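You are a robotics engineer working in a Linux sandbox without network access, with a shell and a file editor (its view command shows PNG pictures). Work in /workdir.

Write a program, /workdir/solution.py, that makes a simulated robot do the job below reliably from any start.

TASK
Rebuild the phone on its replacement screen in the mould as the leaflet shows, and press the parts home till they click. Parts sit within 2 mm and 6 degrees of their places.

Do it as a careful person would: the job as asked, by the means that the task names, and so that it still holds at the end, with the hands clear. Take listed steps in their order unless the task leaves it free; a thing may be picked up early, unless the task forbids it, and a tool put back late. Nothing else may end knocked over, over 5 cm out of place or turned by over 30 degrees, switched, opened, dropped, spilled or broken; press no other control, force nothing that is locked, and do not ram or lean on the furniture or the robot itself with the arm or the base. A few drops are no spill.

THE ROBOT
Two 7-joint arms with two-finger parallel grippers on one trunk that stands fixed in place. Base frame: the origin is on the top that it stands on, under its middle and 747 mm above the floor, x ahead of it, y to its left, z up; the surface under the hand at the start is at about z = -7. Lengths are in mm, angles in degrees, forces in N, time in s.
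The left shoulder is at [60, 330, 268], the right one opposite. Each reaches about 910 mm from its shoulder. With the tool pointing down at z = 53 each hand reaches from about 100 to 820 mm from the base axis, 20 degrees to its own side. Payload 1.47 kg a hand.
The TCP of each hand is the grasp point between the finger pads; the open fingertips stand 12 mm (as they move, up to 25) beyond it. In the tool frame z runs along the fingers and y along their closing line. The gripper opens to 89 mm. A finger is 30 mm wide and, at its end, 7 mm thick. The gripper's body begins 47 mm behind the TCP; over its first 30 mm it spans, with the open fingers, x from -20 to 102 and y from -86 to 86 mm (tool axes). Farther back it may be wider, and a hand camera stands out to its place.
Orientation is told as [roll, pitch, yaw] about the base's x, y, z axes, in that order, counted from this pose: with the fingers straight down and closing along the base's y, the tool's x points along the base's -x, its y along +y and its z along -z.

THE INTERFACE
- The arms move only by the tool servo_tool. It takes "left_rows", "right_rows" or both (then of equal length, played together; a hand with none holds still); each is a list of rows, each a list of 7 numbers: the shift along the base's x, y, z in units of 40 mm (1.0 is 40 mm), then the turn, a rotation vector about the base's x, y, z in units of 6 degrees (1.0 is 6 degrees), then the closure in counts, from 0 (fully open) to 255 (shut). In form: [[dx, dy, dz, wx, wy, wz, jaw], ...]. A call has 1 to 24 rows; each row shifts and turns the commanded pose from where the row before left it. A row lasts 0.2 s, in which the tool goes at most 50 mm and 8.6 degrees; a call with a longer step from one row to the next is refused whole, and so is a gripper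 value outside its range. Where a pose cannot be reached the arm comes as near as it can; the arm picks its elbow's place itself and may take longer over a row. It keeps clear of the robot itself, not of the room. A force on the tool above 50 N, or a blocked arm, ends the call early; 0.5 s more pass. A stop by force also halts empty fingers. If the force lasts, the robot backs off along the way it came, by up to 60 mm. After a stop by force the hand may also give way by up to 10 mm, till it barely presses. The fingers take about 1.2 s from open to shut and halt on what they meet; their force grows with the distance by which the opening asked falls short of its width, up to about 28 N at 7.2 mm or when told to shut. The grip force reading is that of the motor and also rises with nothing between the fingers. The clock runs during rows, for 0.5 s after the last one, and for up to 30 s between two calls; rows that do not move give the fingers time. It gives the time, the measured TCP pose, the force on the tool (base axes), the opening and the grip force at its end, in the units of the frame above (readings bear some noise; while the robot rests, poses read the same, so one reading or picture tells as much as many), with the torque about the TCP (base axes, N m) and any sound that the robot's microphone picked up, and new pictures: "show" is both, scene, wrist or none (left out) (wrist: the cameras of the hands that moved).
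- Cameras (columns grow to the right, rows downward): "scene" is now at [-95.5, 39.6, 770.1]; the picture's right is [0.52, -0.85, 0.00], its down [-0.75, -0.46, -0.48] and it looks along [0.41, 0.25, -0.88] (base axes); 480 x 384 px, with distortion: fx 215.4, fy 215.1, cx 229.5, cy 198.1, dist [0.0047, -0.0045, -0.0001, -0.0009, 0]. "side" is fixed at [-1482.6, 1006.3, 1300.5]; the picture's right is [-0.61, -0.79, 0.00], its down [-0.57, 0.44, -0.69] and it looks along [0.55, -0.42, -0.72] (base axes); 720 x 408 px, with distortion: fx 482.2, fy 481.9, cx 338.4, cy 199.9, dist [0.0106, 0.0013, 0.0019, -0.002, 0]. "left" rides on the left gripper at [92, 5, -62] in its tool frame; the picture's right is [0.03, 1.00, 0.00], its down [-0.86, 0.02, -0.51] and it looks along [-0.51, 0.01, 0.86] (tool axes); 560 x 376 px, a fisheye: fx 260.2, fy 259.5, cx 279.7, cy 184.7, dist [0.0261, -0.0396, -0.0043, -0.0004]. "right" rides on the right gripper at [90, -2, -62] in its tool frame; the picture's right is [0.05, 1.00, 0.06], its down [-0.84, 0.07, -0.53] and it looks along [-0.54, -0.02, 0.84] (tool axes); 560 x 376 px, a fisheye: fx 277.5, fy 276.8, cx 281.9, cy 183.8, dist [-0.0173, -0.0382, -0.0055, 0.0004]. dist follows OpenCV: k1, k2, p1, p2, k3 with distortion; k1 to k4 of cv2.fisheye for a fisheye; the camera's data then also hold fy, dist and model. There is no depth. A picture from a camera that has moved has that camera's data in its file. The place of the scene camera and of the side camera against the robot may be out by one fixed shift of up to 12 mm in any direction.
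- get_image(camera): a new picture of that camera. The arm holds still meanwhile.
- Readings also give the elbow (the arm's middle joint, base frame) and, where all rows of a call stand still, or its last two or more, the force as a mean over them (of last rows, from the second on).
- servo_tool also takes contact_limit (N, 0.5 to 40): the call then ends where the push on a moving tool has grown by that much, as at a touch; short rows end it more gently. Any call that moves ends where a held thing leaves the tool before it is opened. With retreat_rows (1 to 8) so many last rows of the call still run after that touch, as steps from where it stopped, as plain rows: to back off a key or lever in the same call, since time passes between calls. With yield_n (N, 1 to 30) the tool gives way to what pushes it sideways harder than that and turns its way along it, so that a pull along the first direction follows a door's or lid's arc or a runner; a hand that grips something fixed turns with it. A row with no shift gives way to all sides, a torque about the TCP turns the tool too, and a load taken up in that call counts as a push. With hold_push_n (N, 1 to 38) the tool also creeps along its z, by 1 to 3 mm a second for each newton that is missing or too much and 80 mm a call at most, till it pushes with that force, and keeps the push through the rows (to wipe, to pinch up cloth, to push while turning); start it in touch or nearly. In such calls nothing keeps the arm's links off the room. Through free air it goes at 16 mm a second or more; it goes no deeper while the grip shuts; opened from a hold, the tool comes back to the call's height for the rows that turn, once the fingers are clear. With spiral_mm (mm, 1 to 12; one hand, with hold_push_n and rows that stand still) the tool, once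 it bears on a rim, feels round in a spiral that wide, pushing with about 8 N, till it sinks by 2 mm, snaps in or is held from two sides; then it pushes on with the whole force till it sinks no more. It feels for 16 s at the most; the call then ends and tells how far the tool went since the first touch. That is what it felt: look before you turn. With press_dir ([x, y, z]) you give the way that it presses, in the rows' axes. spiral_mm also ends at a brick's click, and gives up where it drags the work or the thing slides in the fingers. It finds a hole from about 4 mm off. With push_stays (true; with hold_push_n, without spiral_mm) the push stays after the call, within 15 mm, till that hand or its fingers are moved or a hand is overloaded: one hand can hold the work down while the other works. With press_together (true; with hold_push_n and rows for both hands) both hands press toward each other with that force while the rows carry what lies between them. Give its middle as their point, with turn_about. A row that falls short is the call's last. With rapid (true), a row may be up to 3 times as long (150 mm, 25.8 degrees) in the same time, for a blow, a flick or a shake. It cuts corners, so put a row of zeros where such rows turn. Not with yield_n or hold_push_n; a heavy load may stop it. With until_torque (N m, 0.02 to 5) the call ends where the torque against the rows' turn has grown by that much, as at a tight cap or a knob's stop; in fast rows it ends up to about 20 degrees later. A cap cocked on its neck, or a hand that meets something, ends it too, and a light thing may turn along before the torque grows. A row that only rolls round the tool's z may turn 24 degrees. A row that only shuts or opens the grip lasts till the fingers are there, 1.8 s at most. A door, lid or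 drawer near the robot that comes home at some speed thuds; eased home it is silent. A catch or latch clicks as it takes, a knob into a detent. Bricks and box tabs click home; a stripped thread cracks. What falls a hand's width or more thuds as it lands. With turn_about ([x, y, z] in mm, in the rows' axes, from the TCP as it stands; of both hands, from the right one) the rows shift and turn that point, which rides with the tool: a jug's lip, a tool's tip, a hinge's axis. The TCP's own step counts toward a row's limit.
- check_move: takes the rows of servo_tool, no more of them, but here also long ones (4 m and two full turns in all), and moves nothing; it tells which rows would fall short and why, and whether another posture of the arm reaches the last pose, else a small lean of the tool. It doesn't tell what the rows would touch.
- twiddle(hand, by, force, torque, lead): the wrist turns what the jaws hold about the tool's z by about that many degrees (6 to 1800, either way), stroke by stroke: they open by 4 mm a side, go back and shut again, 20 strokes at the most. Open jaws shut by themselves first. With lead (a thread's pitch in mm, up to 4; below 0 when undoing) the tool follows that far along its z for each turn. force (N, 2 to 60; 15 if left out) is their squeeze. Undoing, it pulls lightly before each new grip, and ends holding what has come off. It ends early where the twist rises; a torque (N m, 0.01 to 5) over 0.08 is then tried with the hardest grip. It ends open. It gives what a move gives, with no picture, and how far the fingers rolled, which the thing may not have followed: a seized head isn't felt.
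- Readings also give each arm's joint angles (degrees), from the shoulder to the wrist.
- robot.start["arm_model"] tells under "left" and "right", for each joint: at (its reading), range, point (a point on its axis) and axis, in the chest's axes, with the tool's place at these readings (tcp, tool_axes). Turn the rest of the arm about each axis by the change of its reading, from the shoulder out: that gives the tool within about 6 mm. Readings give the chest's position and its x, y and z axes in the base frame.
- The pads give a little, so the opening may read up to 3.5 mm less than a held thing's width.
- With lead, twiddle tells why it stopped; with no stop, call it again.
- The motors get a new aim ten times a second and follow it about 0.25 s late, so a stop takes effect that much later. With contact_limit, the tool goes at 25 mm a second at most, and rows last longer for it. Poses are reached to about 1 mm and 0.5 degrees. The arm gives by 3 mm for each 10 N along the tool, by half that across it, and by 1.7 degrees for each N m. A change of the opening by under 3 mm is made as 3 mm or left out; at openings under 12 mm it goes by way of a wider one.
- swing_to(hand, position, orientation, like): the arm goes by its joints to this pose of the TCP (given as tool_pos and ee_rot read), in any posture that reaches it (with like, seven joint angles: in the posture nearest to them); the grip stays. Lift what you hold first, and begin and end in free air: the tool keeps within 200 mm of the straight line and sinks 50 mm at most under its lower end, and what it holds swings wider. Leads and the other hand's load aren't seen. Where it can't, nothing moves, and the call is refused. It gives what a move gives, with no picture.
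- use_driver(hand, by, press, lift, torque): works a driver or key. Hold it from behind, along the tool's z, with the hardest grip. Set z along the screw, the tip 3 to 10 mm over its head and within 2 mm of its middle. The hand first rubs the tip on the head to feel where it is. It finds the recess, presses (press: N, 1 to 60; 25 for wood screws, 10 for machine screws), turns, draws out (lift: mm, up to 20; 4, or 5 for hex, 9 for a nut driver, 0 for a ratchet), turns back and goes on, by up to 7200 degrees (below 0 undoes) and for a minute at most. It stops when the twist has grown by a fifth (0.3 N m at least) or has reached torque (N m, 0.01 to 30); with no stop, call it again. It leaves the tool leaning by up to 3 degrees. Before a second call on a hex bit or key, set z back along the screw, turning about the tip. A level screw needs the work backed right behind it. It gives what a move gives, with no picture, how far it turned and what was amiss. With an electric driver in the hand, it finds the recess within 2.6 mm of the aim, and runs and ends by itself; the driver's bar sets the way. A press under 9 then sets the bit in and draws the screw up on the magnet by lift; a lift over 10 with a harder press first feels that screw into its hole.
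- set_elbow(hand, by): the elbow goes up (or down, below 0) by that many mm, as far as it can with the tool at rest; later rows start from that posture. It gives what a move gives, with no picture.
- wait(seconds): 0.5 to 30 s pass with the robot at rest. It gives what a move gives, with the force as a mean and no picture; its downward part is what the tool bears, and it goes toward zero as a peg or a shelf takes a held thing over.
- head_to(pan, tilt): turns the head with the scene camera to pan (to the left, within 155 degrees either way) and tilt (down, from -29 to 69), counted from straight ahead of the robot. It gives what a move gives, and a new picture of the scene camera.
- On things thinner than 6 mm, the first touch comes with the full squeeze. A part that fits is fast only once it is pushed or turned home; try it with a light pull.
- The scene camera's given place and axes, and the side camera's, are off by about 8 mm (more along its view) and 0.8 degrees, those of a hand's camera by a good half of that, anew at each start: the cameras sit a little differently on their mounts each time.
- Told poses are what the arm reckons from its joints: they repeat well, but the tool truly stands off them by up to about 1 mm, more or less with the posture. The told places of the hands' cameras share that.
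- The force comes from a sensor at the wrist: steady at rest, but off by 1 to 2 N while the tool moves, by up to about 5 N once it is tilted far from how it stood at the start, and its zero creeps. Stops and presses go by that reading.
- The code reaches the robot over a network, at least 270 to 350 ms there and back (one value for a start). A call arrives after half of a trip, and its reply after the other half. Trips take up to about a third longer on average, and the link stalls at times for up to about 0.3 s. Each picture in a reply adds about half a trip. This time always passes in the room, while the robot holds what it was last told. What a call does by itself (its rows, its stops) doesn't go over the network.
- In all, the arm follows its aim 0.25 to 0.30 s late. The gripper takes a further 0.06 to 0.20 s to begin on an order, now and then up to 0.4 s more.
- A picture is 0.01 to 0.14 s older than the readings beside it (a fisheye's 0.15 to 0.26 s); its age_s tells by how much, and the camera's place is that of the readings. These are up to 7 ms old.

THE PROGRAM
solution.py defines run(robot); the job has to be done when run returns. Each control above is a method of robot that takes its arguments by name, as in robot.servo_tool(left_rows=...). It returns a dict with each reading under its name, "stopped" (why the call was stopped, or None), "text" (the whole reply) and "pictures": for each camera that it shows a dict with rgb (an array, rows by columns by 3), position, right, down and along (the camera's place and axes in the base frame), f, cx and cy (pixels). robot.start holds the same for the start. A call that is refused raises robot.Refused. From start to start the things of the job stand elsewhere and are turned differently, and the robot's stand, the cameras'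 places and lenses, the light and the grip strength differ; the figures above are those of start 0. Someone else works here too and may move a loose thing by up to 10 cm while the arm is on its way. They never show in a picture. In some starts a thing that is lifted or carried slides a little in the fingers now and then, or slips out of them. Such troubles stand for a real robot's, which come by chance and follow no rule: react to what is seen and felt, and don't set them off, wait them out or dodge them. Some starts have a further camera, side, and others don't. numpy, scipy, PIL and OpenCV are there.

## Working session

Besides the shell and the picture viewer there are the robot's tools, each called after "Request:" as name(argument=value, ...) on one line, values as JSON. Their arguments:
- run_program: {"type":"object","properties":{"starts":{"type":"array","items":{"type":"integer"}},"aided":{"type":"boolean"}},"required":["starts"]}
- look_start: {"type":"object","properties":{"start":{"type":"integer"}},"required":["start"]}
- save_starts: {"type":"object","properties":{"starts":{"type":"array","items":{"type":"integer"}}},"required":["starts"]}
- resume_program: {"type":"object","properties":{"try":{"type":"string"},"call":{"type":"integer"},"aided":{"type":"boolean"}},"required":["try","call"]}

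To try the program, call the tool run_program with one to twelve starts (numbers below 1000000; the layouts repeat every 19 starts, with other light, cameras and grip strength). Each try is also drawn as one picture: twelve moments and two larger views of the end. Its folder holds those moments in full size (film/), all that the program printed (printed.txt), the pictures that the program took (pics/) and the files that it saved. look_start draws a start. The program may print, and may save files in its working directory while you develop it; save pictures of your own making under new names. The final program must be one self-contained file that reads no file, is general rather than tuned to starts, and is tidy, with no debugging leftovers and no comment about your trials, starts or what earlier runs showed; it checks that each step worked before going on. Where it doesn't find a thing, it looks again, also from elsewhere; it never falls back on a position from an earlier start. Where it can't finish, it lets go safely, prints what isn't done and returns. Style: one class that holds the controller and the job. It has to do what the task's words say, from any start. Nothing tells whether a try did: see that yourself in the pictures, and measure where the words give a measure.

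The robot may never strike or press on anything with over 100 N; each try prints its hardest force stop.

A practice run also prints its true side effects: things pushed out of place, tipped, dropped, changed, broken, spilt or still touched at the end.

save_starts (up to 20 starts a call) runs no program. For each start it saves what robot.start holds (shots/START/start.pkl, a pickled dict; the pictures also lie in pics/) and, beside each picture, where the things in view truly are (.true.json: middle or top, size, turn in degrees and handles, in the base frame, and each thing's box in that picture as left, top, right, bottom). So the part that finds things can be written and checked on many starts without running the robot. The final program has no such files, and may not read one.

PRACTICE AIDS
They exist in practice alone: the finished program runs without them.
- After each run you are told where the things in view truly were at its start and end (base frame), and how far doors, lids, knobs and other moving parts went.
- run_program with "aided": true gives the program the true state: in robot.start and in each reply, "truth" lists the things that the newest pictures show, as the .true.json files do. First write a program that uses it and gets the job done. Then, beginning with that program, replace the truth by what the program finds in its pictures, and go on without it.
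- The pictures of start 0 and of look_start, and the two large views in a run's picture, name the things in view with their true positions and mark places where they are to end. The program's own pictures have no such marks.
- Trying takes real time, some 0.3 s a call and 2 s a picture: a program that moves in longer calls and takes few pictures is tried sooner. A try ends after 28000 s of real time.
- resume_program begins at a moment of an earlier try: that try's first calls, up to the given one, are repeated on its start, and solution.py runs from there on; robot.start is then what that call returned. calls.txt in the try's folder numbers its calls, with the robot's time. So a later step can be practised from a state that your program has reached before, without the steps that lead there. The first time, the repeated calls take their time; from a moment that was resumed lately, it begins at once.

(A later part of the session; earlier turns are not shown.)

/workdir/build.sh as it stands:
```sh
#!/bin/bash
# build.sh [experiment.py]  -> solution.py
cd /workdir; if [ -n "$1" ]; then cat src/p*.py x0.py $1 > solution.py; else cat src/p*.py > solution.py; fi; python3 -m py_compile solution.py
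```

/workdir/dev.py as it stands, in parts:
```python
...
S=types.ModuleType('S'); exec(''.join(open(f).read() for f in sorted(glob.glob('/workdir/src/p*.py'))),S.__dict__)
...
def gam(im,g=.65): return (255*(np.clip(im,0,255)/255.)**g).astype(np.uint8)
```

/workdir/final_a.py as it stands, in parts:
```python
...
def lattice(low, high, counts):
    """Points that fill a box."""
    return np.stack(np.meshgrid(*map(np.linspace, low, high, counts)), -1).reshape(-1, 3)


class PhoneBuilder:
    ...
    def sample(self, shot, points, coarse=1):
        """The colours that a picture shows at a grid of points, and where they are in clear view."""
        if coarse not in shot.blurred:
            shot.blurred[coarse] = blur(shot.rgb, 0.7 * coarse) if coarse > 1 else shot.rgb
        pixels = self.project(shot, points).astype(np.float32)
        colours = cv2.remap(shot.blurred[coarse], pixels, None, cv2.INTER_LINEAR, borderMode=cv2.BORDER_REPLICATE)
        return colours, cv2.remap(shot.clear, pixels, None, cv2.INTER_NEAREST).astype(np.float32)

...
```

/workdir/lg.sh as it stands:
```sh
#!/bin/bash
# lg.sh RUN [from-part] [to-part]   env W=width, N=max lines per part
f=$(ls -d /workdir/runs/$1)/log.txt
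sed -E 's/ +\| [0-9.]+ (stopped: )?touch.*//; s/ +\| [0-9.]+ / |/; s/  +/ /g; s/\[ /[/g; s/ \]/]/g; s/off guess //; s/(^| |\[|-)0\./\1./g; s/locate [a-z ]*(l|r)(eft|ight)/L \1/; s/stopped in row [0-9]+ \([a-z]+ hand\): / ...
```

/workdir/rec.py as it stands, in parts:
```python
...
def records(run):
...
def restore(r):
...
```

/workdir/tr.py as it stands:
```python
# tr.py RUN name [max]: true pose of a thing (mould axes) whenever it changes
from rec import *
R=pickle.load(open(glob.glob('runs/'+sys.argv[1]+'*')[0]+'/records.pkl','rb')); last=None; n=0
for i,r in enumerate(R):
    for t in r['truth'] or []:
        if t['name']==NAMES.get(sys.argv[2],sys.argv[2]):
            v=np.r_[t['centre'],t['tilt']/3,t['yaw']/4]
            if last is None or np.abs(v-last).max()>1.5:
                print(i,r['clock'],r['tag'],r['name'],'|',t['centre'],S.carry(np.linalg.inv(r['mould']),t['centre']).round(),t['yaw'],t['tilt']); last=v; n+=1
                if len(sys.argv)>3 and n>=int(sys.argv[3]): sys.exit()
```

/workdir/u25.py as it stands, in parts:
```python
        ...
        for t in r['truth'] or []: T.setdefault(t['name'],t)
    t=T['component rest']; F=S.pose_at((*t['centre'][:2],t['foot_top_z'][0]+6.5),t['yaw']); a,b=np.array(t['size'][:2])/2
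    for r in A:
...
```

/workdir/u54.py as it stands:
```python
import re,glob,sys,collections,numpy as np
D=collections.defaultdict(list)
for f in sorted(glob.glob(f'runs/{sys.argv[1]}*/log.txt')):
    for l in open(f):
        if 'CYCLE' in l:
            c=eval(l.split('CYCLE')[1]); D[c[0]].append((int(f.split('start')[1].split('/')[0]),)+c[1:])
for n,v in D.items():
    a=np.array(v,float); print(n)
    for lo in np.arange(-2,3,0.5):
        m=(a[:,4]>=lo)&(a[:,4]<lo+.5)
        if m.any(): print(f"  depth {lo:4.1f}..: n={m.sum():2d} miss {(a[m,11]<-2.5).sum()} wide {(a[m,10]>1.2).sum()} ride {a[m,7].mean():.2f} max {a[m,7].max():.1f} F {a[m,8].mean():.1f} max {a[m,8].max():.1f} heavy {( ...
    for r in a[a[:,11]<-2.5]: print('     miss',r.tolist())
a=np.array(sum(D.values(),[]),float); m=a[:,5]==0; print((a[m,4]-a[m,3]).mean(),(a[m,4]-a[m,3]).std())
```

Request:
run_program(starts=[1003], aided=true)

```text
start 1003: the program ran to its end; ended at 689 s after 220 calls; force stops 0; side effects: none; picture: runs/051_start1003/film.png
truly, at the start (base frame, mm): replacement screen middle [290.0, 285.0, 14.0], turned 16.0 degrees; small earpiece middle [244.0, -319.0, 13.0], turned -108.0 degrees; coin motor middle [219.0, -379.0, 13.0], turned -127.0 degrees; middle frame middle [286.0, 202.0, 14.0], turned 21.0 degrees; green main board middle [331.0, -328.0, 12.0], turned -131.0 degrees; square camera middle [293.0, -426.0, 14.0], turned 64.0 degrees; blue socket board middle [269.0, -256.0, 12.0], turned 51.0 degrees; black loudspeaker middle [297.0, -186.0, 13.0], turned -119.0 degrees; flat battery middle [372.0, -234.0, 13.0], turned 68.0 degrees; steel shield middle [312.0, -369.0, 12.0], turned -109.0 degrees; blue rear cover middle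 [293.0, 380.0, 12.0], turned -1.0 degrees; leaflet middle [595.0, 0.0, 132.0], turned -82.0 degrees; component rest middle [297.0, -301.0, 4.0], turned -113.0 degrees; shell rest middle [290.0, 289.0, 5.0], turned -90.0 degrees; battery carton middle [633.0, 399.0, 92.0], turned -136.0 degrees; battery carton middle [640.0, 406.0, 54.0], turned -142.0 degrees
truly, at the end (base frame, mm): replacement screen middle [315.0, 6.0, 19.0], turned -91.0 degrees; small earpiece middle [244.0, -319.0, 13.0], turned -108.0 degrees; coin motor middle [219.0, -379.0, 13.0], turned -127.0 degrees; middle frame middle [315.0, 6.0, 22.0], turned -90.0 degrees; green main board middle [331.0, -328.0, 12.0], turned -131.0 degrees; square camera middle [293.0, -426.0, 14.0], turned 64.0 degrees; blue socket board middle [269.0, -256.0, 12.0], turned 51.0 degrees; black loudspeaker middle [297.0, -186.0, 13.0], turned -119.0 degrees; flat battery middle [315.0, 13.0, 24.0], turned -91.0 degrees; steel shield middle [312.0, -369.0, 12.0], turned -109.0 degrees; blue rear cover middle [293.0, 380.0, 12.0], turned -1.0 degrees
!!! screen right way click False
!!! frame right way click True
!!! battery reversed click False
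Trying again: the fingers missed the battery.
!!! battery right way click True
END 688.8 3
```

```bash
cd /workdir && ./build.sh && echo built
```

```text
built
```

Request:
run_program(starts=[1034,1037,1020,1025,1036,1035,1024,1032], aided=true)

```text
start 1034: the program ran to its end; ended at 2208 s after 740 calls; force stops 1, the hardest at 50 N; side effects: none; picture: runs/052_start1034/film.png
truly, at the start (base frame, mm): replacement screen middle [223.0, 601.0, 16.0], turned -1.0 degrees; small earpiece middle [144.0, 4.0, 16.0], turned 74.0 degrees; coin motor middle [144.0, -55.0, 16.0], turned 76.0 degrees; middle frame middle [220.0, 517.0, 17.0], turned -23.0 degrees; green main board middle [236.0, 28.0, 15.0], turned -103.0 degrees; square camera middle [239.0, -63.0, 17.0], turned -77.0 degrees; blue socket board middle [143.0, 126.0, 15.0], turned -74.0 degrees; black loudspeaker middle [144.0, 62.0, 16.0], turned 81.0 degrees; flat battery middle [241.0, 113.0, 16.0], turned 114.0 degrees; steel shield middle [239.0, -16.0, 15.0], turned 100.0 degrees; blue rear cover middle [231.0, 686.0, 14.0], turned 179.0 degrees; leaflet middle [464.0, 172.0, 142.0], turned -100.0 degrees; component rest middle [190.0, 37.0, 7.0], turned -89.0 degrees; shell rest middle [227.0, 603.0, 7.0], turned -93.0 degrees
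truly, at the end (base frame, mm): replacement screen middle [197.0, 283.0, 21.0], turned -92.0 degrees; coin motor middle [179.0, 329.0, 25.0], turned 102.0 degrees; middle frame middle [197.0, 283.0, 24.0], turned -92.0 degrees; green main board middle [196.0, 244.0, 25.0], turned -91.0 degrees; blue socket board middle [204.0, 328.0, 25.0], turned -91.0 degrees; black loudspeaker middle [204.0, 328.0, 27.0], turned -92.0 degrees; flat battery middle [197.0, 289.0, 27.0], turned -91.0 degrees; steel shield middle [240.0, -16.0, 15.0], turned 100.0 degrees; blue rear cover middle [232.0, 685.0, 14.0], turned 179.0 degrees
Trying again: the fingers missed the shield.
Trying again: the fingers missed the shield.
Trying again: the fingers missed the shield.
Trying again: the shield is no longer seen where it was.
Trying again: the fingers missed the shield.
Trying again: the shield is no longer seen where it was.
Trying again: the fingers missed the shield.
Trying again: the fingers missed the shield.
Trying again: the fingers missed the shield.
Trying again: the fingers missed the shield.
Stopped: the shield would not go home. Not done: shield, cover.
END 2208.0 9

start 1037: the program ran to its end; ended at 1440 s after 505 calls; force stops 0; side effects: none; picture: runs/052_start1037/film.png
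truly, at the start (base frame, mm): replacement screen middle [253.0, 457.0, 9.0], turned 7.0 degrees; small earpiece middle [138.0, 30.0, 9.0], turned 52.0 degrees; middle frame middle [250.0, 540.0, 9.0], turned 2.0 degrees; green main board middle [225.0, 28.0, 8.0], turned -97.0 degrees; square camera middle [195.0, -68.0, 10.0], turned -106.0 degrees; blue socket board middle [161.0, 100.0, 8.0], turned 48.0 degrees; black loudspeaker middle [180.0, 157.0, 9.0], turned 94.0 degrees; flat battery middle [260.0, 117.0, 9.0], turned 65.0 degrees; steel shield middle [215.0, -17.0, 8.0], turned 59.0 degrees; blue rear cover middle [240.0, 636.0, 6.0], turned 8.0 degrees; leaflet middle [492.0, 313.0, 125.0], turned -85.0 degrees; component rest middle [190.0, 51.0, 0.0], turned -109.0 degrees; shell rest middle [247.0, 542.0, 0.0], turned -84.0 degrees
truly, at the end (base frame, mm): replacement screen middle [231.0, 312.0, 16.0], turned -89.0 degrees; middle frame middle [231.0, 312.0, 19.0], turned -89.0 degrees; green main board middle [232.0, 271.0, 20.0], turned -89.0 degrees; flat battery middle [231.0, 318.0, 21.0], turned -89.0 degrees; steel shield middle [231.0, 278.0, 22.0], turned -90.0 degrees; blue rear cover middle [231.0, 312.0, 23.0], turned -89.0 degrees; leaflet middle [492.0, 313.0, 125.0], turned -85.0 degrees
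END 1439.5 11

start 1020: the program ran to its end; ended at 1545 s after 551 calls; force stops 1, the hardest at 50 N; side effects: none; picture: runs/052_start1020/film.png
truly, at the start (base frame, mm): replacement screen middle [257.0, 383.0, 6.0], turned -7.0 degrees; small earpiece middle [219.0, -52.0, 8.0], turned -85.0 degrees; coin motor middle [224.0, -108.0, 8.0], turned -71.0 degrees; middle frame middle [234.0, 484.0, 7.0], turned 17.0 degrees; green main board middle [298.0, -17.0, 8.0], turned -85.0 degrees; square camera middle [305.0, -113.0, 9.0], turned -63.0 degrees; blue socket board middle [210.0, 68.0, 8.0], turned -67.0 degrees; black loudspeaker middle [211.0, 10.0, 8.0], turned -74.0 degrees; flat battery middle [292.0, 70.0, 9.0], turned -90.0 degrees; steel shield middle [303.0, -67.0, 8.0], turned 86.0 degrees; blue rear cover middle [207.0, 578.0, 4.0], turned -164.0 degrees; leaflet middle [470.0, 100.0, 118.0], turned -86.0 degrees; component rest middle [257.0, -15.0, -1.0], turned -85.0 degrees; shell rest middle [234.0, 479.0, -2.0], turned -76.0 degrees
truly, at the end (base frame, mm): replacement screen middle [186.0, 232.0, 14.0], turned -93.0 degrees; coin motor middle [168.0, 280.0, 18.0], turned -179.0 degrees; middle frame middle [186.0, 232.0, 17.0], turned -93.0 degrees; green main board middle [184.0, 191.0, 18.0], turned -92.0 degrees; blue socket board middle [194.0, 280.0, 18.0], turned -93.0 degrees; black loudspeaker middle [194.0, 280.0, 20.0], turned -93.0 degrees; flat battery middle [187.0, 239.0, 19.0], turned -92.0 degrees; steel shield middle [303.0, -67.0, 8.0], turned 86.0 degrees; blue rear cover middle [207.0, 578.0, 4.0], turned -164.0 degrees
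Trying again: the left hand cannot reach the shield.
Trying again: the left hand cannot reach the shield.
Trying again: the left hand cannot reach the shield.
Trying again: the left hand cannot reach the shield.
Trying again: the left hand cannot reach the shield.
Trying again: the left hand cannot reach the shield.
Trying again: the left hand cannot reach the shield.
Trying again: the left hand cannot reach the shield.
Trying again: the left hand cannot reach the shield.
Trying again: the left hand cannot reach the shield.
Trying again: the left hand cannot reach the shield.
Trying again: the left hand cannot reach the shield.
Trying again: the left hand cannot reach the shield.
Trying again: the left hand cannot reach the shield.
Trying again: the left hand cannot reach the shield.
Trying again: the left hand cannot reach the shield.
Trying again: the left hand cannot reach the shield.
Trying again: the left hand cannot reach the shield.
Trying again: the left hand cannot reach the shield.
Trying again: the left hand cannot reach the shield.
Stopped: the shield would not go home. Not done: shield, cover.
END 1544.8 9

start 1025: the program ran to its end; ended at 1382 s after 507 calls; force stops 0; side effects: none; picture: runs/052_start1025/film.png
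truly, at the start (base frame, mm): replacement screen middle [210.0, -246.0, 16.0], turned -161.0 degrees; small earpiece middle [268.0, 327.0, 16.0], turned 99.0 degrees; coin motor middle [259.0, 387.0, 16.0], turned 89.0 degrees; middle frame middle [200.0, -142.0, 16.0], turned 0.0 degrees; green main board middle [179.0, 289.0, 16.0], turned 100.0 degrees; square camera middle [163.0, 386.0, 17.0], turned 102.0 degrees; blue socket board middle [278.0, 258.0, 16.0], turned -99.0 degrees; black loudspeaker middle [288.0, 194.0, 16.0], turned -73.0 degrees; flat battery middle [193.0, 198.0, 17.0], turned 96.0 degrees; steel shield middle [172.0, 329.0, 16.0], turned -72.0 degrees; blue rear cover middle [230.0, -348.0, 13.0], turned 4.0 degrees; battery carton middle [578.0, 453.0, 95.0], turned -53.0 degrees; battery carton middle [573.0, 461.0, 56.0], turned -59.0 degrees; battery carton middle [578.0, 453.0, 18.0], turned -52.0 degrees; leaflet middle [538.0, -45.0, 123.0], turned -94.0 degrees; component rest middle [228.0, 285.0, 7.0], turned 99.0 degrees
truly, at the end (base frame, mm): replacement screen middle [281.0, 13.0, 22.0], turned -86.0 degrees; small earpiece middle [285.0, -39.0, 26.0], turned -87.0 degrees; coin motor middle [258.0, 58.0, 26.0], turned 51.0 degrees; middle frame middle [281.0, 13.0, 25.0], turned -86.0 degrees; green main board middle [284.0, -28.0, 26.0], turned -84.0 degrees; square camera middle [301.0, -37.0, 27.0], turned 3.0 degrees; blue socket board middle [283.0, 61.0, 26.0], turned -89.0 degrees; black loudspeaker middle [283.0, 61.0, 28.0], turned -89.0 degrees; flat battery middle [280.0, 19.0, 28.0], turned -85.0 degrees; steel shield middle [283.0, -21.0, 28.0], turned -88.0 degrees; blue rear cover middle [281.0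, 13.0, 29.0], turned -86.0 degrees
END 1381.9 11

start 1036: the program ran to its end; ended at 2112 s after 640 calls; force stops 0; side effects: none; picture: runs/052_start1036/film.png
truly, at the start (base frame, mm): replacement screen middle [220.0, 240.0, 14.0], turned -22.0 degrees; small earpiece middle [192.0, -340.0, 15.0], turned -108.0 degrees; coin motor middle [255.0, -438.0, 15.0], turned 72.0 degrees; middle frame middle [211.0, 145.0, 15.0], turned -11.0 degrees; green main board middle [289.0, -331.0, 14.0], turned 94.0 degrees; square camera middle [173.0, -400.0, 16.0], turned -102.0 degrees; blue socket board middle [214.0, -276.0, 14.0], turned -104.0 degrees; black loudspeaker middle [232.0, -215.0, 14.0], turned 63.0 degrees; flat battery middle [314.0, -249.0, 15.0], turned 62.0 degrees; steel shield middle [270.0, -391.0, 14.0], turned 71.0 degrees; blue rear cover middle [226.0, 329.0, 12.0], turned 176.0 degrees; leaflet middle [506.0, -44.0, 139.0], turned -90.0 degrees; shell rest middle [221.0, 235.0, 5.0], turned -94.0 degrees; battery carton middle [587.0, 363.0, 93.0], turned -82.0 degrees; component rest middle [246.0, -321.0, 5.0], turned -108.0 degrees
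truly, at the end (base frame, mm): replacement screen middle [279.0, -50.0, 20.0], turned -90.0 degrees; small earpiece middle [279.0, -101.0, 24.0], turned -88.0 degrees; middle frame middle [279.0, -50.0, 23.0], turned -90.0 degrees; green main board middle [279.0, -90.0, 23.0], turned -90.0 degrees; square camera middle [296.0, -100.0, 25.0], turned -1.0 degrees; blue socket board middle [285.0, -4.0, 23.0], turned -90.0 degrees; black loudspeaker middle [232.0, -216.0, 14.0], turned 63.0 degrees; flat battery middle [314.0, -249.0, 15.0], turned 62.0 degrees; steel shield middle [270.0, -390.0, 14.0], turned 71.0 degrees; blue rear cover middle [226.0, 329.0, 12.0], turned 176.0 degrees
Trying again: the camera did not get to the mould.
Trying again: the fingers missed the camera.
Trying again: the fingers missed the camera.
Trying again: the fingers missed the motor.
Trying again: the right hand cannot reach the motor.
Trying again: the right hand cannot reach the motor.
Trying again: the right hand cannot reach the motor.
Trying again: the right hand cannot reach the motor.
Stopped: the motor would not go home. Not done: motor, loudspeaker, battery, shield, cover.
END 2111.5 6

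start 1035: the program ran to its end; ended at 1450 s after 514 calls; force stops 0; side effects: none; picture: runs/052_start1035/film.png
truly, at the start (base frame, mm): replacement screen middle [357.0, 187.0, 11.0], turned 38.0 degrees; small earpiece middle [220.0, -326.0, 12.0], turned -82.0 degrees; coin motor middle [217.0, -382.0, 12.0], turned -84.0 degrees; middle frame middle [310.0, 268.0, 12.0], turned -134.0 degrees; green main board middle [313.0, -304.0, 11.0], turned -95.0 degrees; square camera middle [304.0, -399.0, 13.0], turned -93.0 degrees; blue socket board middle [222.0, -269.0, 11.0], turned 85.0 degrees; black loudspeaker middle [228.0, -203.0, 12.0], turned -89.0 degrees; flat battery middle [319.0, -217.0, 12.0], turned 86.0 degrees; steel shield middle [309.0, -351.0, 11.0], turned -94.0 degrees; blue rear cover middle [248.0, 343.0, 9.0], turned 34.0 degrees; leaflet middle [544.0, -41.0, 128.0], turned -90.0 degrees; shell rest middle [305.0, 267.0, 3.0], turned -55.0 degrees; component rest middle [266.0, -295.0, 3.0], turned -93.0 degrees; battery carton middle [593.0, 417.0, 91.0], turned -140.0 degrees; battery carton middle [600.0, 423.0, 53.0], turned -146.0 degrees
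truly, at the end (base frame, mm): replacement screen middle [289.0, -5.0, 18.0], turned -88.0 degrees; middle frame middle [289.0, -5.0, 21.0], turned -88.0 degrees; green main board middle [291.0, -45.0, 22.0], turned -88.0 degrees; blue socket board middle [293.0, 41.0, 22.0], turned -85.0 degrees; black loudspeaker middle [293.0, 41.0, 24.0], turned -87.0 degrees; flat battery middle [289.0, 1.0, 23.0], turned -88.0 degrees; steel shield middle [290.0, -38.0, 24.0], turned -87.0 degrees; blue rear cover middle [289.0, -5.0, 25.0], turned -87.0 degrees
END 1449.9 11

start 1024: the program ran to its end; ended at 1427 s after 484 calls; force stops 0; side effects: none; picture: runs/052_start1024/film.png
truly, at the start (base frame, mm): replacement screen middle [289.0, 452.0, 11.0], turned -171.0 degrees; small earpiece middle [257.0, -69.0, 13.0], turned 84.0 degrees; coin motor middle [338.0, -149.0, 13.0], turned -90.0 degrees; middle frame middle [306.0, 540.0, 12.0], turned 2.0 degrees; green main board middle [344.0, -46.0, 12.0], turned -96.0 degrees; square camera middle [254.0, -131.0, 14.0], turned 98.0 degrees; blue socket board middle [258.0, 66.0, 12.0], turned -76.0 degrees; black loudspeaker middle [255.0, 0.0, 13.0], turned -125.0 degrees; flat battery middle [339.0, 49.0, 14.0], turned 102.0 degrees; steel shield middle [339.0, -97.0, 12.0], turned 75.0 degrees; blue rear cover middle [319.0, 628.0, 9.0], turned 174.0 degrees; leaflet middle [548.0, 152.0, 123.0], turned -84.0 degrees; component rest middle [299.0, -35.0, 3.0], turned -92.0 degrees; shell rest middle [304.0, 540.0, 3.0], turned -101.0 degrees; battery carton middle [576.0, 652.0, 94.0], turned -74.0 degrees; battery carton middle [574.0, 661.0, 55.0], turned -80.0 degrees
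truly, at the end (base frame, mm): replacement screen middle [266.0, 268.0, 19.0], turned -90.0 degrees; middle frame middle [266.0, 268.0, 22.0], turned -90.0 degrees; green main board middle [266.0, 227.0, 23.0], turned -91.0 degrees; square camera middle [283.0, 216.0, 24.0], turned 180.0 degrees; blue socket board middle [272.0, 316.0, 23.0], turned -93.0 degrees; black loudspeaker middle [272.0, 316.0, 25.0], turned -90.0 degrees; flat battery middle [266.0, 275.0, 24.0], turned -90.0 degrees; steel shield middle [266.0, 233.0, 25.0], turned -90.0 degrees; blue rear cover middle [266.0, 268.0, 26.0], turned -90.0 degrees
END 1427.0 11

start 1032: the program ran to its end; ended at 1360 s after 480 calls; force stops 0; side effects: none; picture: runs/052_start1032/film.png
truly, at the start (base frame, mm): replacement screen middle [251.0, -127.0, 13.0], turned -159.0 degrees; coin motor middle [282.0, 452.0, 15.0], turned 105.0 degrees; middle frame middle [235.0, -38.0, 14.0], turned 19.0 degrees; green main board middle [293.0, 555.0, 14.0], turned -87.0 degrees; blue socket board middle [206.0, 670.0, 14.0], turned 69.0 degrees; black loudspeaker middle [204.0, 608.0, 15.0], turned -92.0 degrees; flat battery middle [300.0, 651.0, 15.0], turned 75.0 degrees; steel shield middle [288.0, 509.0, 14.0], turned 90.0 degrees; blue rear cover middle [226.0, 55.0, 11.0], turned 13.0 degrees; leaflet middle [583.0, 167.0, 124.0], turned -101.0 degrees; shell rest middle [239.0, -37.0, 5.0], turned -85.0 degrees; component rest middle [246.0, 569.0, 6.0], turned -95.0 degrees
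truly, at the end (base frame, mm): replacement screen middle [290.0, 265.0, 21.0], turned -95.0 degrees; middle frame middle [290.0, 265.0, 25.0], turned -95.0 degrees; green main board middle [286.0, 224.0, 25.0], turned -94.0 degrees; blue socket board middle [300.0, 313.0, 25.0], turned -97.0 degrees; black loudspeaker middle [300.0, 313.0, 28.0], turned -96.0 degrees; flat battery middle [290.0, 272.0, 28.0], turned -95.0 degrees; steel shield middle [287.0, 231.0, 28.0], turned -95.0 degrees; blue rear cover middle [290.0, 265.0, 29.0], turned -96.0 degrees
END 1360.1 11
```

```bash
cd /workdir; for s in 1034 1020; do grep "^survey" runs/052_start$s/log.txt | cut -c1-520; N=16 W=150 ./lg.sh 052_start$s shield; done
```

```text
survey {'screen': (0.89, 224, 600, 0), 'frame': (0.78, 221, 519, -22), 'main board': (0.85, 236, 28, -105), 'camera': (0.91, 239, -64, 0), 'earpiece': (0.96, 144, 3, 74), 'motor': (0.96, 144, -56, 0), 'loudspeaker': (0.95, 144, 62, 84), 'battery': (0.92, 241, 115, 112), 'shield': (0.79, 276, 600, 0), 'cover': (0.83, 229, 687, 180), 'socket board': (0.83, 143, 126, -75)}
== shield 1509.0
 L l {0: .62} 6 [-25. 16.4 1. -. -. 86.9] z -6.52
 L l {0: .62} 6 [.2 -.2 -.3 -. . -.] z -6.86
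 way left (1,180,0,0,0,-3,7.6,14) 13.3 risk 6.9 r 347 160
 ll .62 1.0 [.13 -.05 -.09] grip True [-.28 .2 2.91] 17.6 16.1 [.2 -1. 1.2] lifted .0 [-.3 .7 -.5]
TA: the fingers missed the shield.
 L l 180 {0: .6,180: .8} 12 [-4.2 .2 .3 -. . .1] z -6.6
 way left (0,180,0,0,-12,0,.0,12) 7.3 risk 2.8 r 335 190
 ll .91 1.0 [.17 -.15 .07] grip True [.19 -.49 1.12] 48.8 48.0 [-1.8 -1.9 7.6] lifted .0 [. -.3 -.1]
TA: the fingers missed the shield.
 L l 180 {0: .61,180: .78} 12 [-.1 -.1 .3 -. . .] z -6.31
 way left (1,0,0,180,-12,0,.9,12) 7.5 risk 1.6 r 345 193
 ll .58 1.0 [-.14 -.31 -.17] grip True [.22 -.07 .73] 17.6 15.6 [-.3 -2.3 4.4] lifted .0 [.4 -.2 -.4]
TA: the fingers missed the shield.
 L l 180 {0: .61,180: .8} 12 [-.1 .1 .2 . -. -.] z -6.11
 way left (1,180,0,180,12,0,.9,12) 9.4 risk 1.6 r 344 193
survey {'screen': (0.76, 259, 384, -8), 'frame': (0.76, 235, 486, 15), 'main board': (0.89, 298, -16, -83), 'earpiece': (0.88, 219, -51, 102), 'motor': (0.98, 224, -109, 0), 'loudspeaker': (0.93, 210, 10, -75), 'battery': (0.9, 292, 71, -90), 'shield': (0.76, 34, 406, -90), 'cover': (0.63, 199, 601, 15), 'camera': (0.89, 306, -114, 0), 'socket board': (0.92, 210, 69, -68)}
== shield 1281.1
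 L l {0: .76} 6 [4.7 3.7 -15.3 -. . .5] z -22.43
TA: the left hand cannot reach the shield.
 L l {0: .74} 6 [-.1 .4 .3 -. . -.2] z -22.17
TA: the left hand cannot reach the shield.
 L l {0: .75} 6 [.7 1.1 -.9 -. . -.1] z -23.04
TA: the left hand cannot reach the shield.
 L l {0: .75} 6 [-1.2 .1 1.1 -. . .2] z -21.94
TA: the left hand cannot reach the shield.
 L l {0: .75} 2 [-.5 .4 .7 -. . .1] z -21.28
TA: the left hand cannot reach the shield.
 L l {0: .75} 2 [1.4 1.1 -1.4 -. . -.4] z -22.67
TA: the left hand cannot reach the shield.
 L l {0: .75} 6 [.7 .8 -.6 . . -.1] z -23.31
TA: the left hand cannot reach the shield.
 L l {0: .75} 6 [-.7 .4 .5 -. . .3] z -22.8
```

```bash
cd /workdir && N=44 W=140 ./lg.sh 052_start1036 motor; python3 tr.py 052_start1036 motor 2>&1 | tail -12 | cut -c1-160
```

```text
== motor 1013.5
 L r {0: .87} 2 [2.4 -1.2 3.1 . -. 2.1] z -4.8
 way right (0,180,0,210,0,0,4.3,0) 2.1 risk .0 r 230 385
 ll .87 1.0 [-.18 .34 -.] |the held thing left the tool
grip False [-.2 -.08 -.41] 9.6 .0 [-.4 .2 -1.1] lifted .0 [. -.2 -.5]
TA: the fingers missed the motor.
 L r 180 {0: -.24,90: .52,180: .67} 14 [17.8 29.3 -10.3 -. -. -2.6] z -15.11
 L r 180 {0: .01,90: .54,180: .59} 17 [.2 .3 -.2 . -. 1.3] z -15.34
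 way right (1,0,0,210,0,0,.0,0) 12.5 risk 12.5 r 226 371
 rest ('right',4) -11.0 touch 8 .67 slid [-26.4 -.9 -.] [-26.6 -2. -2.1 -.] [-.7 . -1.6]
 L r 180 {0: .03,90: .52,180: .66} 17 [-21.3 12.9 .3 -. -. -1.] z -15.08
 way right (0,180,0,210,0,0,.0,0) 12.5 risk 12.5 r 232 377
 rest ('right',4) -11.0 touch 8 -.0 slid [-26.4 -.9 -.] [-9.3 -.7 -. .] [. -.6 -.4]
 L r 180 {0: .04,90: .51,180: .77} 17 [-21.3 12.1 .4 2.5 -3.4 -.7] z -14.65
 way right (0,180,0,210,0,0,.0,0) 13.0 risk 12.5 r 231 377
 rest ('right',0) 2.2 touch 18 -.59 slid [-12.2 21.4 .] [-6.9 12.8 -.8 -.1] [-.7 -.8 2.2]
 L r 180 {0: -.16,90: .44,180: .73} 16 [20.8 12.4 .6 -. . .8] z -14.07
 sighting 17 .65 [241. -226. 5.] 90
 L r 90 {0: -.36,90: .38,180: .21} 14 [-11.7 3.8 2.6 . -. 174.2] z -11.4
 sighting 17 .62 [150. -333. 5.] 90
 L r 90 {0: -.3,90: .57,180: .51} 14 [-3.1 -6.5 -6.3 . . -10.3] z -20.71
TA: the right hand cannot reach the motor.
 L r 180 {0: .05,90: .67,180: .76} 14 [3.9 -8.1 2. -13. 3.2 -169.8] z -18.74
TA: the right hand cannot reach the motor.
 L r 180 {0: .07,90: .76,180: .77} 17 [-.7 .7 -.8 -2.9 -8.5 1.] z -19.57
TA: the right hand cannot reach the motor.
 L r 180 {0: .09,90: .73,180: .77} 17 [-.8 .6 -.5 -3.1 -8.4 1.2] z -20.04
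TA: the right hand cannot reach the motor.
 L r 90 {0: .05,90: .75,180: .72} 17 [2.9 -8.5 -2.2 -. . 170.] z -22.2
 sighting 4 .89 [287. -395. 5.] 90
 L r 180 {0: -.04,90: .51,180: .81} 17 [-19.3 8.7 -.6 -4.1 4.3 -68.2] z -14.92
 way right (0,180,0,210,0,0,.0,0) 13.2 risk 12.5 r 231 377
 rest ('right',0) 38.2 touch 18 -.31 slid [-16.2 -.1 -.] [-2.3 -.6 .6 .1] [-1.7 -1.4 3.1]
 L r 180 {0: .0,90: .44,180: .75} 16 [.1 17.2 .5 7.5 -2.9 .4] z -14.46
 way right (0,180,0,210,0,0,.0,0) 13.5 risk 12.5 r 232 377
 rest ('right',4) -11.0 touch 8 -.37 slid [-26.4 -.8 -.] [-26.3 -1.1 -2.5 -.] [-.5 -.2 -.9]
 L r 180 {0: .04,90: .52,180: .67} 17 [-21.5 12.8 -.5 -. -. -.5] z -14.95
 way right (0,180,0,210,0,0,.0,0) 12.5 risk 12.5 r 232 377
 rest ('right',0) 2.2 touch 18 -.19 slid [-16.2 -.2 .] [-16.3 -.1 -5.1 .] [-.8 -.3 -.7]
 L r 180 {0: .01,90: .47,180: .77} 16 [. 16.8 .3 6.1 -3.1 .8] z -14.7
 way right (0,180,0,210,0,0,.0,0) 13.3 risk 12.5 r 232 377
 rest ('right',4) -11.0 touch 8 .16 slid [-26.4 -.8 -.] [-26. -1.6 -2. -.] [-.8 -.6 -.7]
 L r 180 {0: .05,90: .52,180: .71} 17 [-21.3 12.9 -.2 . -. -.7] z -14.88
 sighting 17 .6 [440. -166. 4.] 90
4 187.9 survey None | [255.0, -438.0, 15.0] [387. -25.  -4.] 72.0 0
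47 1063.0 locate motor | [272.0, -408.0, 5.0] [357.  -9. -14.] 165.0 180
```

```bash
cd /workdir && cat > u65.py <<'E'
import glob,re,numpy as np
from collections import defaultdict
D=defaultdict(list)
for f in sorted(glob.glob('runs/04[3-9]*/log.txt')+glob.glob('runs/05*/log.txt')+glob.glob('runs/06*/log.txt')):
    s=open(f).read(); seen=set()
    for m in re.finditer(r'== ([a-z ]+) [\d.]+\n(?:.*\n)*? locate [a-z ]+? (left|right) +\d* *\{0: ([-\d.]+).*z ([-\d.]+)',s):
        if m.group(1) not in seen: D[m.group(1)].append((float(m.group(3)),float(m.group(4)),f.split('/')[1].replace('_start','/')+m.group(2)[0]))
        seen.add(m.group(1))
for n,v in D.items():
    c=np.array([x[0] for x in v]); z=np.array([x[1] for x in v]); med=np.median(z)
    print(n,len(v),'credit',np.sort(c)[:4],np.median(c),'z',med,round(1.48*np.median(abs(z-med)),2),[(x[1],x[2]) for x in v if abs(x[1]-med)>1.1])
E
python3 u65.py; N=14 W=140 ./lg.sh 052_start1036 camera earp; head -4 runs/052_start1036/log.txt | cut -c1-200
```

```text
screen 15 credit [0.86 0.86 0.87 0.88] 0.9 z -6.58 1.32 [(-7.75, '048/117r'), (-7.83, '048/120r'), (-5.39, '050/1002r'), (-4.98, '051/1003r'), (-7.81, '052/1032r'), (-4.55, '052/1034l')]
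frame 15 credit [0.79 0.8  0.83 0.84] 0.86 z -7.16 1.1 [(-5.73, '048/114l'), (-8.55, '048/117r'), (-5.8, '050/1002r'), (-5.77, '051/1003r'), (-8.38, '052/1020l'), (-5.63, '052/1034l')]
main board 14 credit [0.79 0.8  0.82 0.83] 0.85 z -7.105 0.81 [(-5.49, '048/114l'), (-4.64, '052/1036r')]
camera 14 credit [0.8  0.83 0.83 0.85] 0.885 z -6.42 1.06 [(-4.72, '052/1036r'), (-8.09, '052/1037r')]
earpiece 14 credit [0.88 0.9  0.91 0.91] 0.92 z -6.6 0.59 [(-7.82, '048/117l'), (-5.45, '052/1020r'), (-5.49, '052/1034r'), (-4.52, '052/1036r')]
socket board 14 credit [0.78 0.84 0.84 0.88] 0.9 z -6.42 0.53 [(-4.62, '052/1036r'), (-7.65, '052/1037l')]
motor 14 credit [0.87 0.89 0.9  0.9 ] 0.92 z -6.795 0.88 [(-4.8, '052/1036r')]
loudspeaker 13 credit [0.86 0.9  0.9  0.9 ] 0.91 z -6.89 0.87 [(-5.76, '048/114l'), (-5.51, '052/1020r')]
shield 13 credit [0.62 0.76 0.83 0.87] 0.9 z -6.56 1.02 [(-5.24, '048/114l'), (-22.43, '052/1020l')]
battery 10 credit [0.82 0.84 0.84 0.85] 0.855 z -6.765 0.69 []
cover 7 credit [0.71 0.75 0.81 0.82] 0.82 z -10.61 0.44 [(-8.98, '050/1002l'), (-11.83, '052/1032l')]
== camera 564.4
 L r {0: .83} 2 [-1.1 -6.4 3. -1. -1. 6.9] z -4.72
 way right (0,0,0,90,-21,-3,7.6,21) 11.0 risk .0 r 135 331
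 ll .82 1.0 [-.33 -.04 .02] grip False [-.84 .52 .35] 10.4 10.2 [.2 -.1 1.] lifted 10.2 [. .1 -.3]
 |the held thing left the tool
TA: the camera did not get to the mould.
 sighting 0 1.08 [193. -417. 3.] 0
 L r {0: .94,90: .02,180: .49} 6 [-.8 -1.4 1.9 -. -. 41.9] z -14.0
 way right (0,0,0,90,-15,0,6.0,15) 7.8 risk .0 r 159 328
 ll .63 1.0 [-.49 -.03 -.01] |the held thing left the tool
grip True [1.01 .28 4.27] 10.4 .0 [.2 -.5 2.1] lifted .0 [-.1 -.2 -.3]
TA: the fingers missed the camera.
 L r {0: .92,90: .03,180: .48} 6 [-2. .4 .5 -. -. -2.4] z -13.53
 way right (1,180,0,180,-15,0,5.6,15) 8.0 risk .0 r 160 328
scene [290. -56.  15.] -90 0.94
0.97 0.93 0.95 0.9 0.96 0.94 [278.87 -50.89  18.99] -89.43 [ 1.75 -1.95  1.61 -0.66  0.29 -0.21] 0.982 0.86
0.95 0.95 0.96 0.95 0.97 0.94 [278.51 -51.25  18.6 ] -89.73 [-6.6   2.87 -3.9   0.01  0.06 -0.11] 0.9875 0.85
survey {'screen': (0.92, 219, 240, -22), 'frame': (0.75, 214, 144, -8), 'main board': (0.88, 288, -330, 90), 'camera': (0.72, 167, -399, 68), 'earpiece': (0.94, 188, -338, 70), 'loudspeaker': (0.95, 2
```

```bash
cd /workdir && cat > u62.py <<'E'
from rec import *
R=records('052_start1036')
L=[r for r in R if r['tag'] in('locate','pre') and r['name']=='motor']
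ims=[]
for r in L[:4]+L[5:6]:
    B,shots=restore(r)
    for s in shots:
        X,Y=np.meshgrid(np.arange(-40,40,.3),np.arange(40,-40,-.3)); im=gam(B.sample(s,np.dstack([X+262,Y-420,0*X+8]))[0]); cv2.putText(im,'%s %d'%(r['tag'],r['clock']),(5,18),0,.6,(255,255,0),2); ims.append(im)
ims=ims[:8]
cv2.imwrite('v/a.png',np.vstack([np.hstack(ims[:4]),np.hstack(ims[4:])])[...,::-1])
for r in L[:1]: print([(t['name'],t['foot_top_z'],t['size']) for t in r['truth']], r['pose'][:3,3])
E
python3 u62.py
```

```text
[('replacement screen', [18.0, 21.0], [118.0, 56.0, 2.0]), ('coin motor', [13.0, 16.0], [10.0, 10.0, 3.0]), ('middle frame', [21.0, 24.0], [118.0, 56.0, 3.0]), ('green main board', [22.0, 25.0], [31.0, 51.0, 2.0]), ('square camera', [22.0, 27.0], [10.0, 10.0, 5.0]), ('blue socket board', [22.0, 24.0], [17.0, 34.0, 2.0]), ('black loudspeaker', [13.0, 16.0], [17.0, 32.0, 3.0]), ('flat battery', [13.0, 17.0], [57.0, 46.0, 4.0]), ('steel shield', [13.0, 15.0], [18.0, 50.0, 2.0]), ('blue rear cover', [10.0, 14.0], [118.0, 56.0, 4.0]), ('component rest', [-3.0, 13.0], [262.0, 176.0, 16.0]), ('leaflet', [-3.0, 281.0], [448.0, 206.0, 283.0])] [ 254.76 -439.52   14.56]
```

View /workdir/v/a.png

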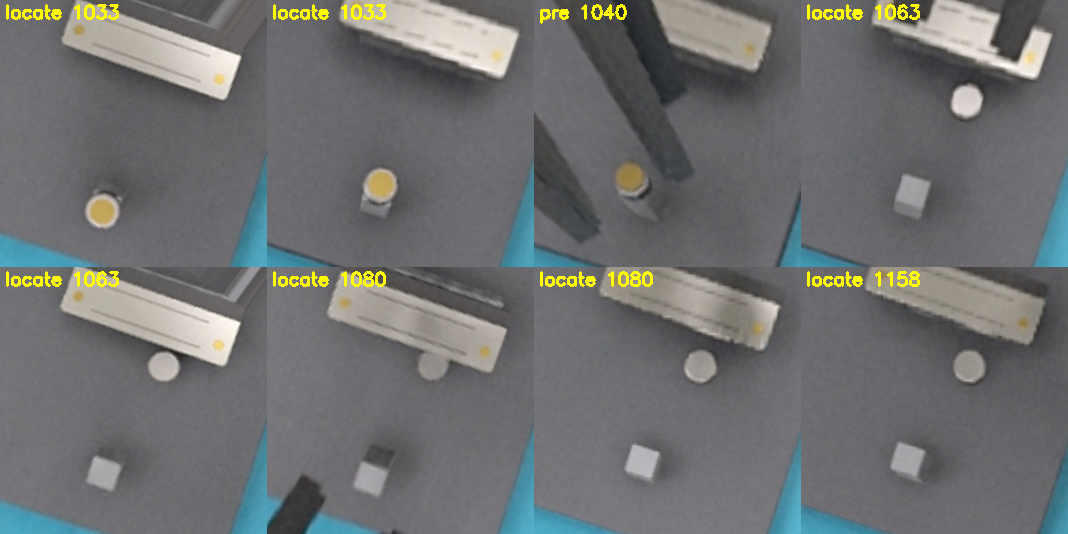

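```bash
cd /workdir && cat > u66.py <<'E'
from rec import *
for run in ('052_start1036','052_start1034','052_start1020','052_start1037','052_start1025','052_start1035','046_start113','046_start120'):
    R=records(run); o=[]
    for n in ('camera','motor','shield'):
        r=[r for r in R if r['tag']=='locate' and r['name']==n][:1]
        if not r: continue
        B,shots=restore(r[0]); P=r[0]['pose'][:3,3]
        for s in shots:
            c,k=B.sample(s,(S.lattice((-40,-40,-8),(40,40,-8),(21,21,1))+P)[None],2); c=c[0][k[0]>0]; g=c[np.ptp(c,axis=1)<15][:,1]
            o.append('%d-%d-%d'%tuple(np.percentile(g,(10,50,90))) if len(g)>20 else '-')
    print(run[-4:],' '.join(o))
E
python3 u66.py; python3 u54.py 2>&1 | tail -32 | cut -c1-200
```

```text
1036 61-69-81 55-62-66 54-65-74 54-65-69
1034 63-74-83 61-77-82 72-80-84 63-70-76 51-67-138 55-74-155
1020 56-73-86 61-72-95 70-82-90 65-80-84 53-171-207 47-171-198
1037 46-55-66 58-70-74 49-62-75 53-64-100 42-53-96 49-58-138
1025 44-54-163 39-52-128 46-54-60 41-49-57 44-57-97 36-53-132
1035 42-50-58 42-50-54 56-63-74 49-52-60 42-50-58 48-56-65
t113 36-44-147 42-52-177
t120 62-70-75 52-59-68 58-64-69 53-58-64 51-61-78 44-61-68
Traceback (most recent call last):
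  File "/workdir/u54.py", line 3, in <module>
    for f in sorted(glob.glob(f'runs/{sys.argv[1]}*/log.txt')):
                                      ~~~~~~~~^^^
IndexError: list index out of range
```

```bash
cd /workdir && python3 u54.py 047 2>&1 | tail -24 | cut -c1-260; cat e_depth.py | head -50
```

```text
  depth -0.5..: n= 3 miss 1 wide 0 ride -0.17 max 0.4 F 0.3 max 0.9 heavy 0
  depth  0.0..: n=12 miss 1 wide 0 ride 0.27 max 0.5 F 1.0 max 3.1 heavy 0
  depth  0.5..: n=16 miss 0 wide 0 ride 0.06 max 0.3 F 0.5 max 1.7 heavy 0
  depth  1.0..: n=18 miss 1 wide 0 ride 0.10 max 1.1 F 0.4 max 3.5 heavy 0
  depth  1.5..: n=24 miss 0 wide 0 ride 0.03 max 0.1 F 0.3 max 0.5 heavy 0
  depth  2.0..: n=12 miss 0 wide 0 ride 0.02 max 0.1 F 0.3 max 0.7 heavy 0
  depth  2.5..: n= 3 miss 0 wide 0 ride 0.07 max 0.1 F 0.4 max 0.5 heavy 0
     miss [114.0, 0.0, 0.0, 0.5, -0.0, 0.0, 0.12, 0.3, 0.9, -0.2, -0.5, -33.0]
     miss [2.0, 0.0, 0.0, 0.1, -0.34, 0.0, 0.07, 0.4, 0.9, 0.3, -1.6, -34.5]
     miss [84.0, 0.0, 0.0, 1.3, 1.33, 0.0, 0.59, 1.09, 3.5, -0.2, -0.8, -33.6]
loudspeaker
  depth -2.0..: n= 1 miss 0 wide 0 ride 0.00 max -0.0 F -0.1 max -0.1 heavy 0
  depth -1.5..: n=10 miss 3 wide 0 ride 0.16 max 2.1 F 0.8 max 5.1 heavy 0
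  depth -1.0..: n=12 miss 0 wide 0 ride -0.07 max 0.2 F 0.1 max 0.5 heavy 0
  depth -0.5..: n=14 miss 0 wide 0 ride 0.04 max 0.1 F 0.4 max 2.9 heavy 0
  depth  0.0..: n=23 miss 0 wide 0 ride 0.22 max 0.9 F 0.5 max 2.2 heavy 0
  depth  0.5..: n=13 miss 0 wide 0 ride 0.09 max 0.8 F 0.7 max 3.7 heavy 0
  depth  1.0..: n=18 miss 0 wide 0 ride 0.16 max 1.3 F 0.5 max 3.3 heavy 0
  depth  1.5..: n= 1 miss 0 wide 0 ride 0.50 max 0.5 F 1.9 max 1.9 heavy 0
  depth  2.0..: n= 1 miss 0 wide 0 ride 0.20 max 0.2 F 0.0 max 0.0 heavy 1
     miss [114.0, 0.0, 0.0, -0.9, -1.46, 0.0, 0.07, -0.1, 1.6, 0.0, -0.9, -32.5]
     miss [129.0, 0.0, 0.0, -0.9, -1.19, 0.0, 0.4, -0.4, 0.1, -0.1, -1.6, -32.4]
     miss [84.0, 0.0, 0.0, -0.5, -1.08, 0.0, -0.62, 2.11, 5.1, 2.0, -7.3, -31.7]
-0.15806788511749348 0.37490806613728145


class PhoneBuilder(PhoneBuilder):
    def build(self):
        self.setup()
        for name in ("earpiece", "motor", "camera", "socket board", "loudspeaker"):
            try:
                self.tried, self.close_shots = [], []
                h = self.hand_for(name)
                if not self.locate(h, name): continue
                way = self.choose_way(h, name)
                d0 = GRIPS[name][way.note[0]][4]
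                opening = max(way.width + 8, 15.0)
                self.jaws(h, opening)
                self.travel(h, self.over(h, way.take, opening, HOVER))
                for extra in (0.4, 0.8, 0.0, 1.2, 0.4, -0.4, 0.8, 0.0, -0.8, 1.2, -0.4, 1.6, -0.8):
                    take = raised(way.take, extra)
                    self.play(h, self.line(self.aim[h], raised(take, 5), 3.0) + [raised(take, 5)] * 2)
                    self.trim(h)
                    touched = self.feel(h, take)
                    before, f0 = self.tool(h), self.force(h)
                    self.close_on(h, way.width)
                    after, f1, o1 = self.tool(h), self.force(h), self.opening(h)
                    aim = self.aim[h].copy()
                    self.play(h, [raised(after, 2), raised(after, 4), raised(after, 4)])
                    f2 = self.force(h)
                    self.jaws(h, 0)
                    o2 = self.opening(h)
                    print("CYCLE", repr((name, way.note[0], round(tilt_of(take)), round(d0 - extra, 1), round(d0 - (before[2, 3] - way.take[2, 3]), 2), bool(touched), *between(before, after)[1:3].round(2).tolist(), round(float(f1[2] - f0[2]), 1), round(float(f2[2] - f0[2]), 1), round(o1 - way.width, 1), round(o2 - way.width, 1))))
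                    self.feel(h, raised(after, 0.3))
                    self.jaws(h, opening)
                    if o2 < way.width - 2.5:
                        break
                self.lift_clear(h)
            except Exception as e:
                print("EXC", repr(e)); self.recover(self.working)
        print("END", self.reading["clock"])
```

```bash
cd /workdir && python3 u54.py 047 2>&1 | awk '/^socket/{exit} {print}' | cut -c1-110 | sed 's/  */ /g'
```

```text
earpiece
 depth -2.0..: n= 4 miss 1 wide 0 ride 0.03 max 0.1 F 0.0 max 0.3 heavy 0
 depth -1.5..: n=11 miss 1 wide 0 ride 0.15 max 1.5 F 0.4 max 3.9 heavy 0
 depth -1.0..: n=10 miss 1 wide 0 ride 0.05 max 0.3 F 0.1 max 1.0 heavy 0
 depth -0.5..: n=15 miss 0 wide 0 ride -0.02 max 0.1 F 0.0 max 0.3 heavy 0
 depth 0.0..: n=15 miss 1 wide 0 ride 0.02 max 0.3 F 0.1 max 0.9 heavy 0
 depth 0.5..: n=11 miss 0 wide 0 ride 0.18 max 1.2 F 0.3 max 2.6 heavy 0
 depth 1.0..: n= 4 miss 0 wide 0 ride 0.13 max 0.4 F 0.1 max 0.4 heavy 0
 miss [113.0, 0.0, 0.0, -0.9, -1.59, 0.0, 0.03, 0.0, 0.3, 0.2, -7.0, -7.0]
 miss [114.0, 1.0, 3.0, 0.3, 0.27, 0.0, 0.0, 0.3, 0.9, -0.1, -13.4, -13.4]
 miss [120.0, 1.0, 3.0, -0.9, -1.48, 0.0, 0.36, 1.52, 3.9, 0.2, -13.8, -13.8]
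 miss [84.0, 0.0, 3.0, -0.1, -0.52, 0.0, 0.0, 0.0, -0.1, -0.2, -6.7, -6.7]
motor
 depth -2.0..: n= 7 miss 1 wide 0 ride 0.19 max 0.8 F 0.6 max 2.9 heavy 0
 depth -1.5..: n= 8 miss 0 wide 0 ride 0.08 max 0.3 F 0.3 max 1.0 heavy 0
 depth -1.0..: n=14 miss 2 wide 0 ride 0.22 max 1.3 F 0.6 max 3.7 heavy 0
 depth -0.5..: n=13 miss 0 wide 0 ride 0.30 max 1.0 F 1.0 max 3.2 heavy 0
 depth 0.0..: n=14 miss 0 wide 0 ride 0.61 max 1.5 F 1.7 max 3.7 heavy 0
 depth 0.5..: n= 7 miss 0 wide 0 ride 0.63 max 1.7 F 1.9 max 4.9 heavy 0
 depth 1.0..: n= 5 miss 0 wide 0 ride 0.28 max 1.9 F 0.9 max 5.1 heavy 3
 depth 1.5..: n= 2 miss 0 wide 0 ride 0.10 max 0.2 F 0.3 max 0.5 heavy 2
 miss [2.0, 0.0, 0.0, -0.5, -0.86, 0.0, -0.3, 0.1, 0.4, 0.4, -9.6, -9.6]
 miss [67.0, 0.0, 0.0, -0.5, -1.57, 0.0, -0.29, 0.8, 2.9, -0.2, -9.5, -9.5]
 miss [84.0, 0.0, 0.0, -0.5, -0.86, 0.0, 0.02, 1.3, 3.7, 0.2, -9.4, -9.4]
camera
 depth -2.0..: n= 3 miss 0 wide 0 ride 0.01 max 0.0 F 0.1 max 0.1 heavy 0
 depth -1.5..: n= 7 miss 1 wide 0 ride 0.37 max 2.2 F 0.8 max 6.0 heavy 0
 depth -1.0..: n= 9 miss 1 wide 0 ride 0.01 max 0.1 F 0.1 max 0.5 heavy 0
 depth -0.5..: n=10 miss 0 wide 0 ride 0.00 max 0.5 F 0.4 max 1.8 heavy 0
 depth 0.0..: n=17 miss 1 wide 0 ride 0.37 max 1.3 F 0.9 max 3.1 heavy 0
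 depth 0.5..: n= 7 miss 0 wide 0 ride 0.07 max 0.4 F 0.5 max 2.3 heavy 0
 depth 1.0..: n= 8 miss 0 wide 0 ride 0.06 max 0.3 F 0.3 max 2.5 heavy 0
 miss [120.0, 0.0, 4.0, 0.4, 0.41, 0.0, 1.11, 1.2, 1.8, -0.3, -5.8, -6.1]
 miss [2.0, 0.0, 0.0, -0.4, -0.69, 0.0, 0.09, -0.2, -0.4, -0.5, -10.4, -10.4]
 miss [84.0, 0.0, 0.0, -0.8, -1.38, 0.0, 0.53, 2.2, 6.0, -0.4, -10.1, -10.1]
```

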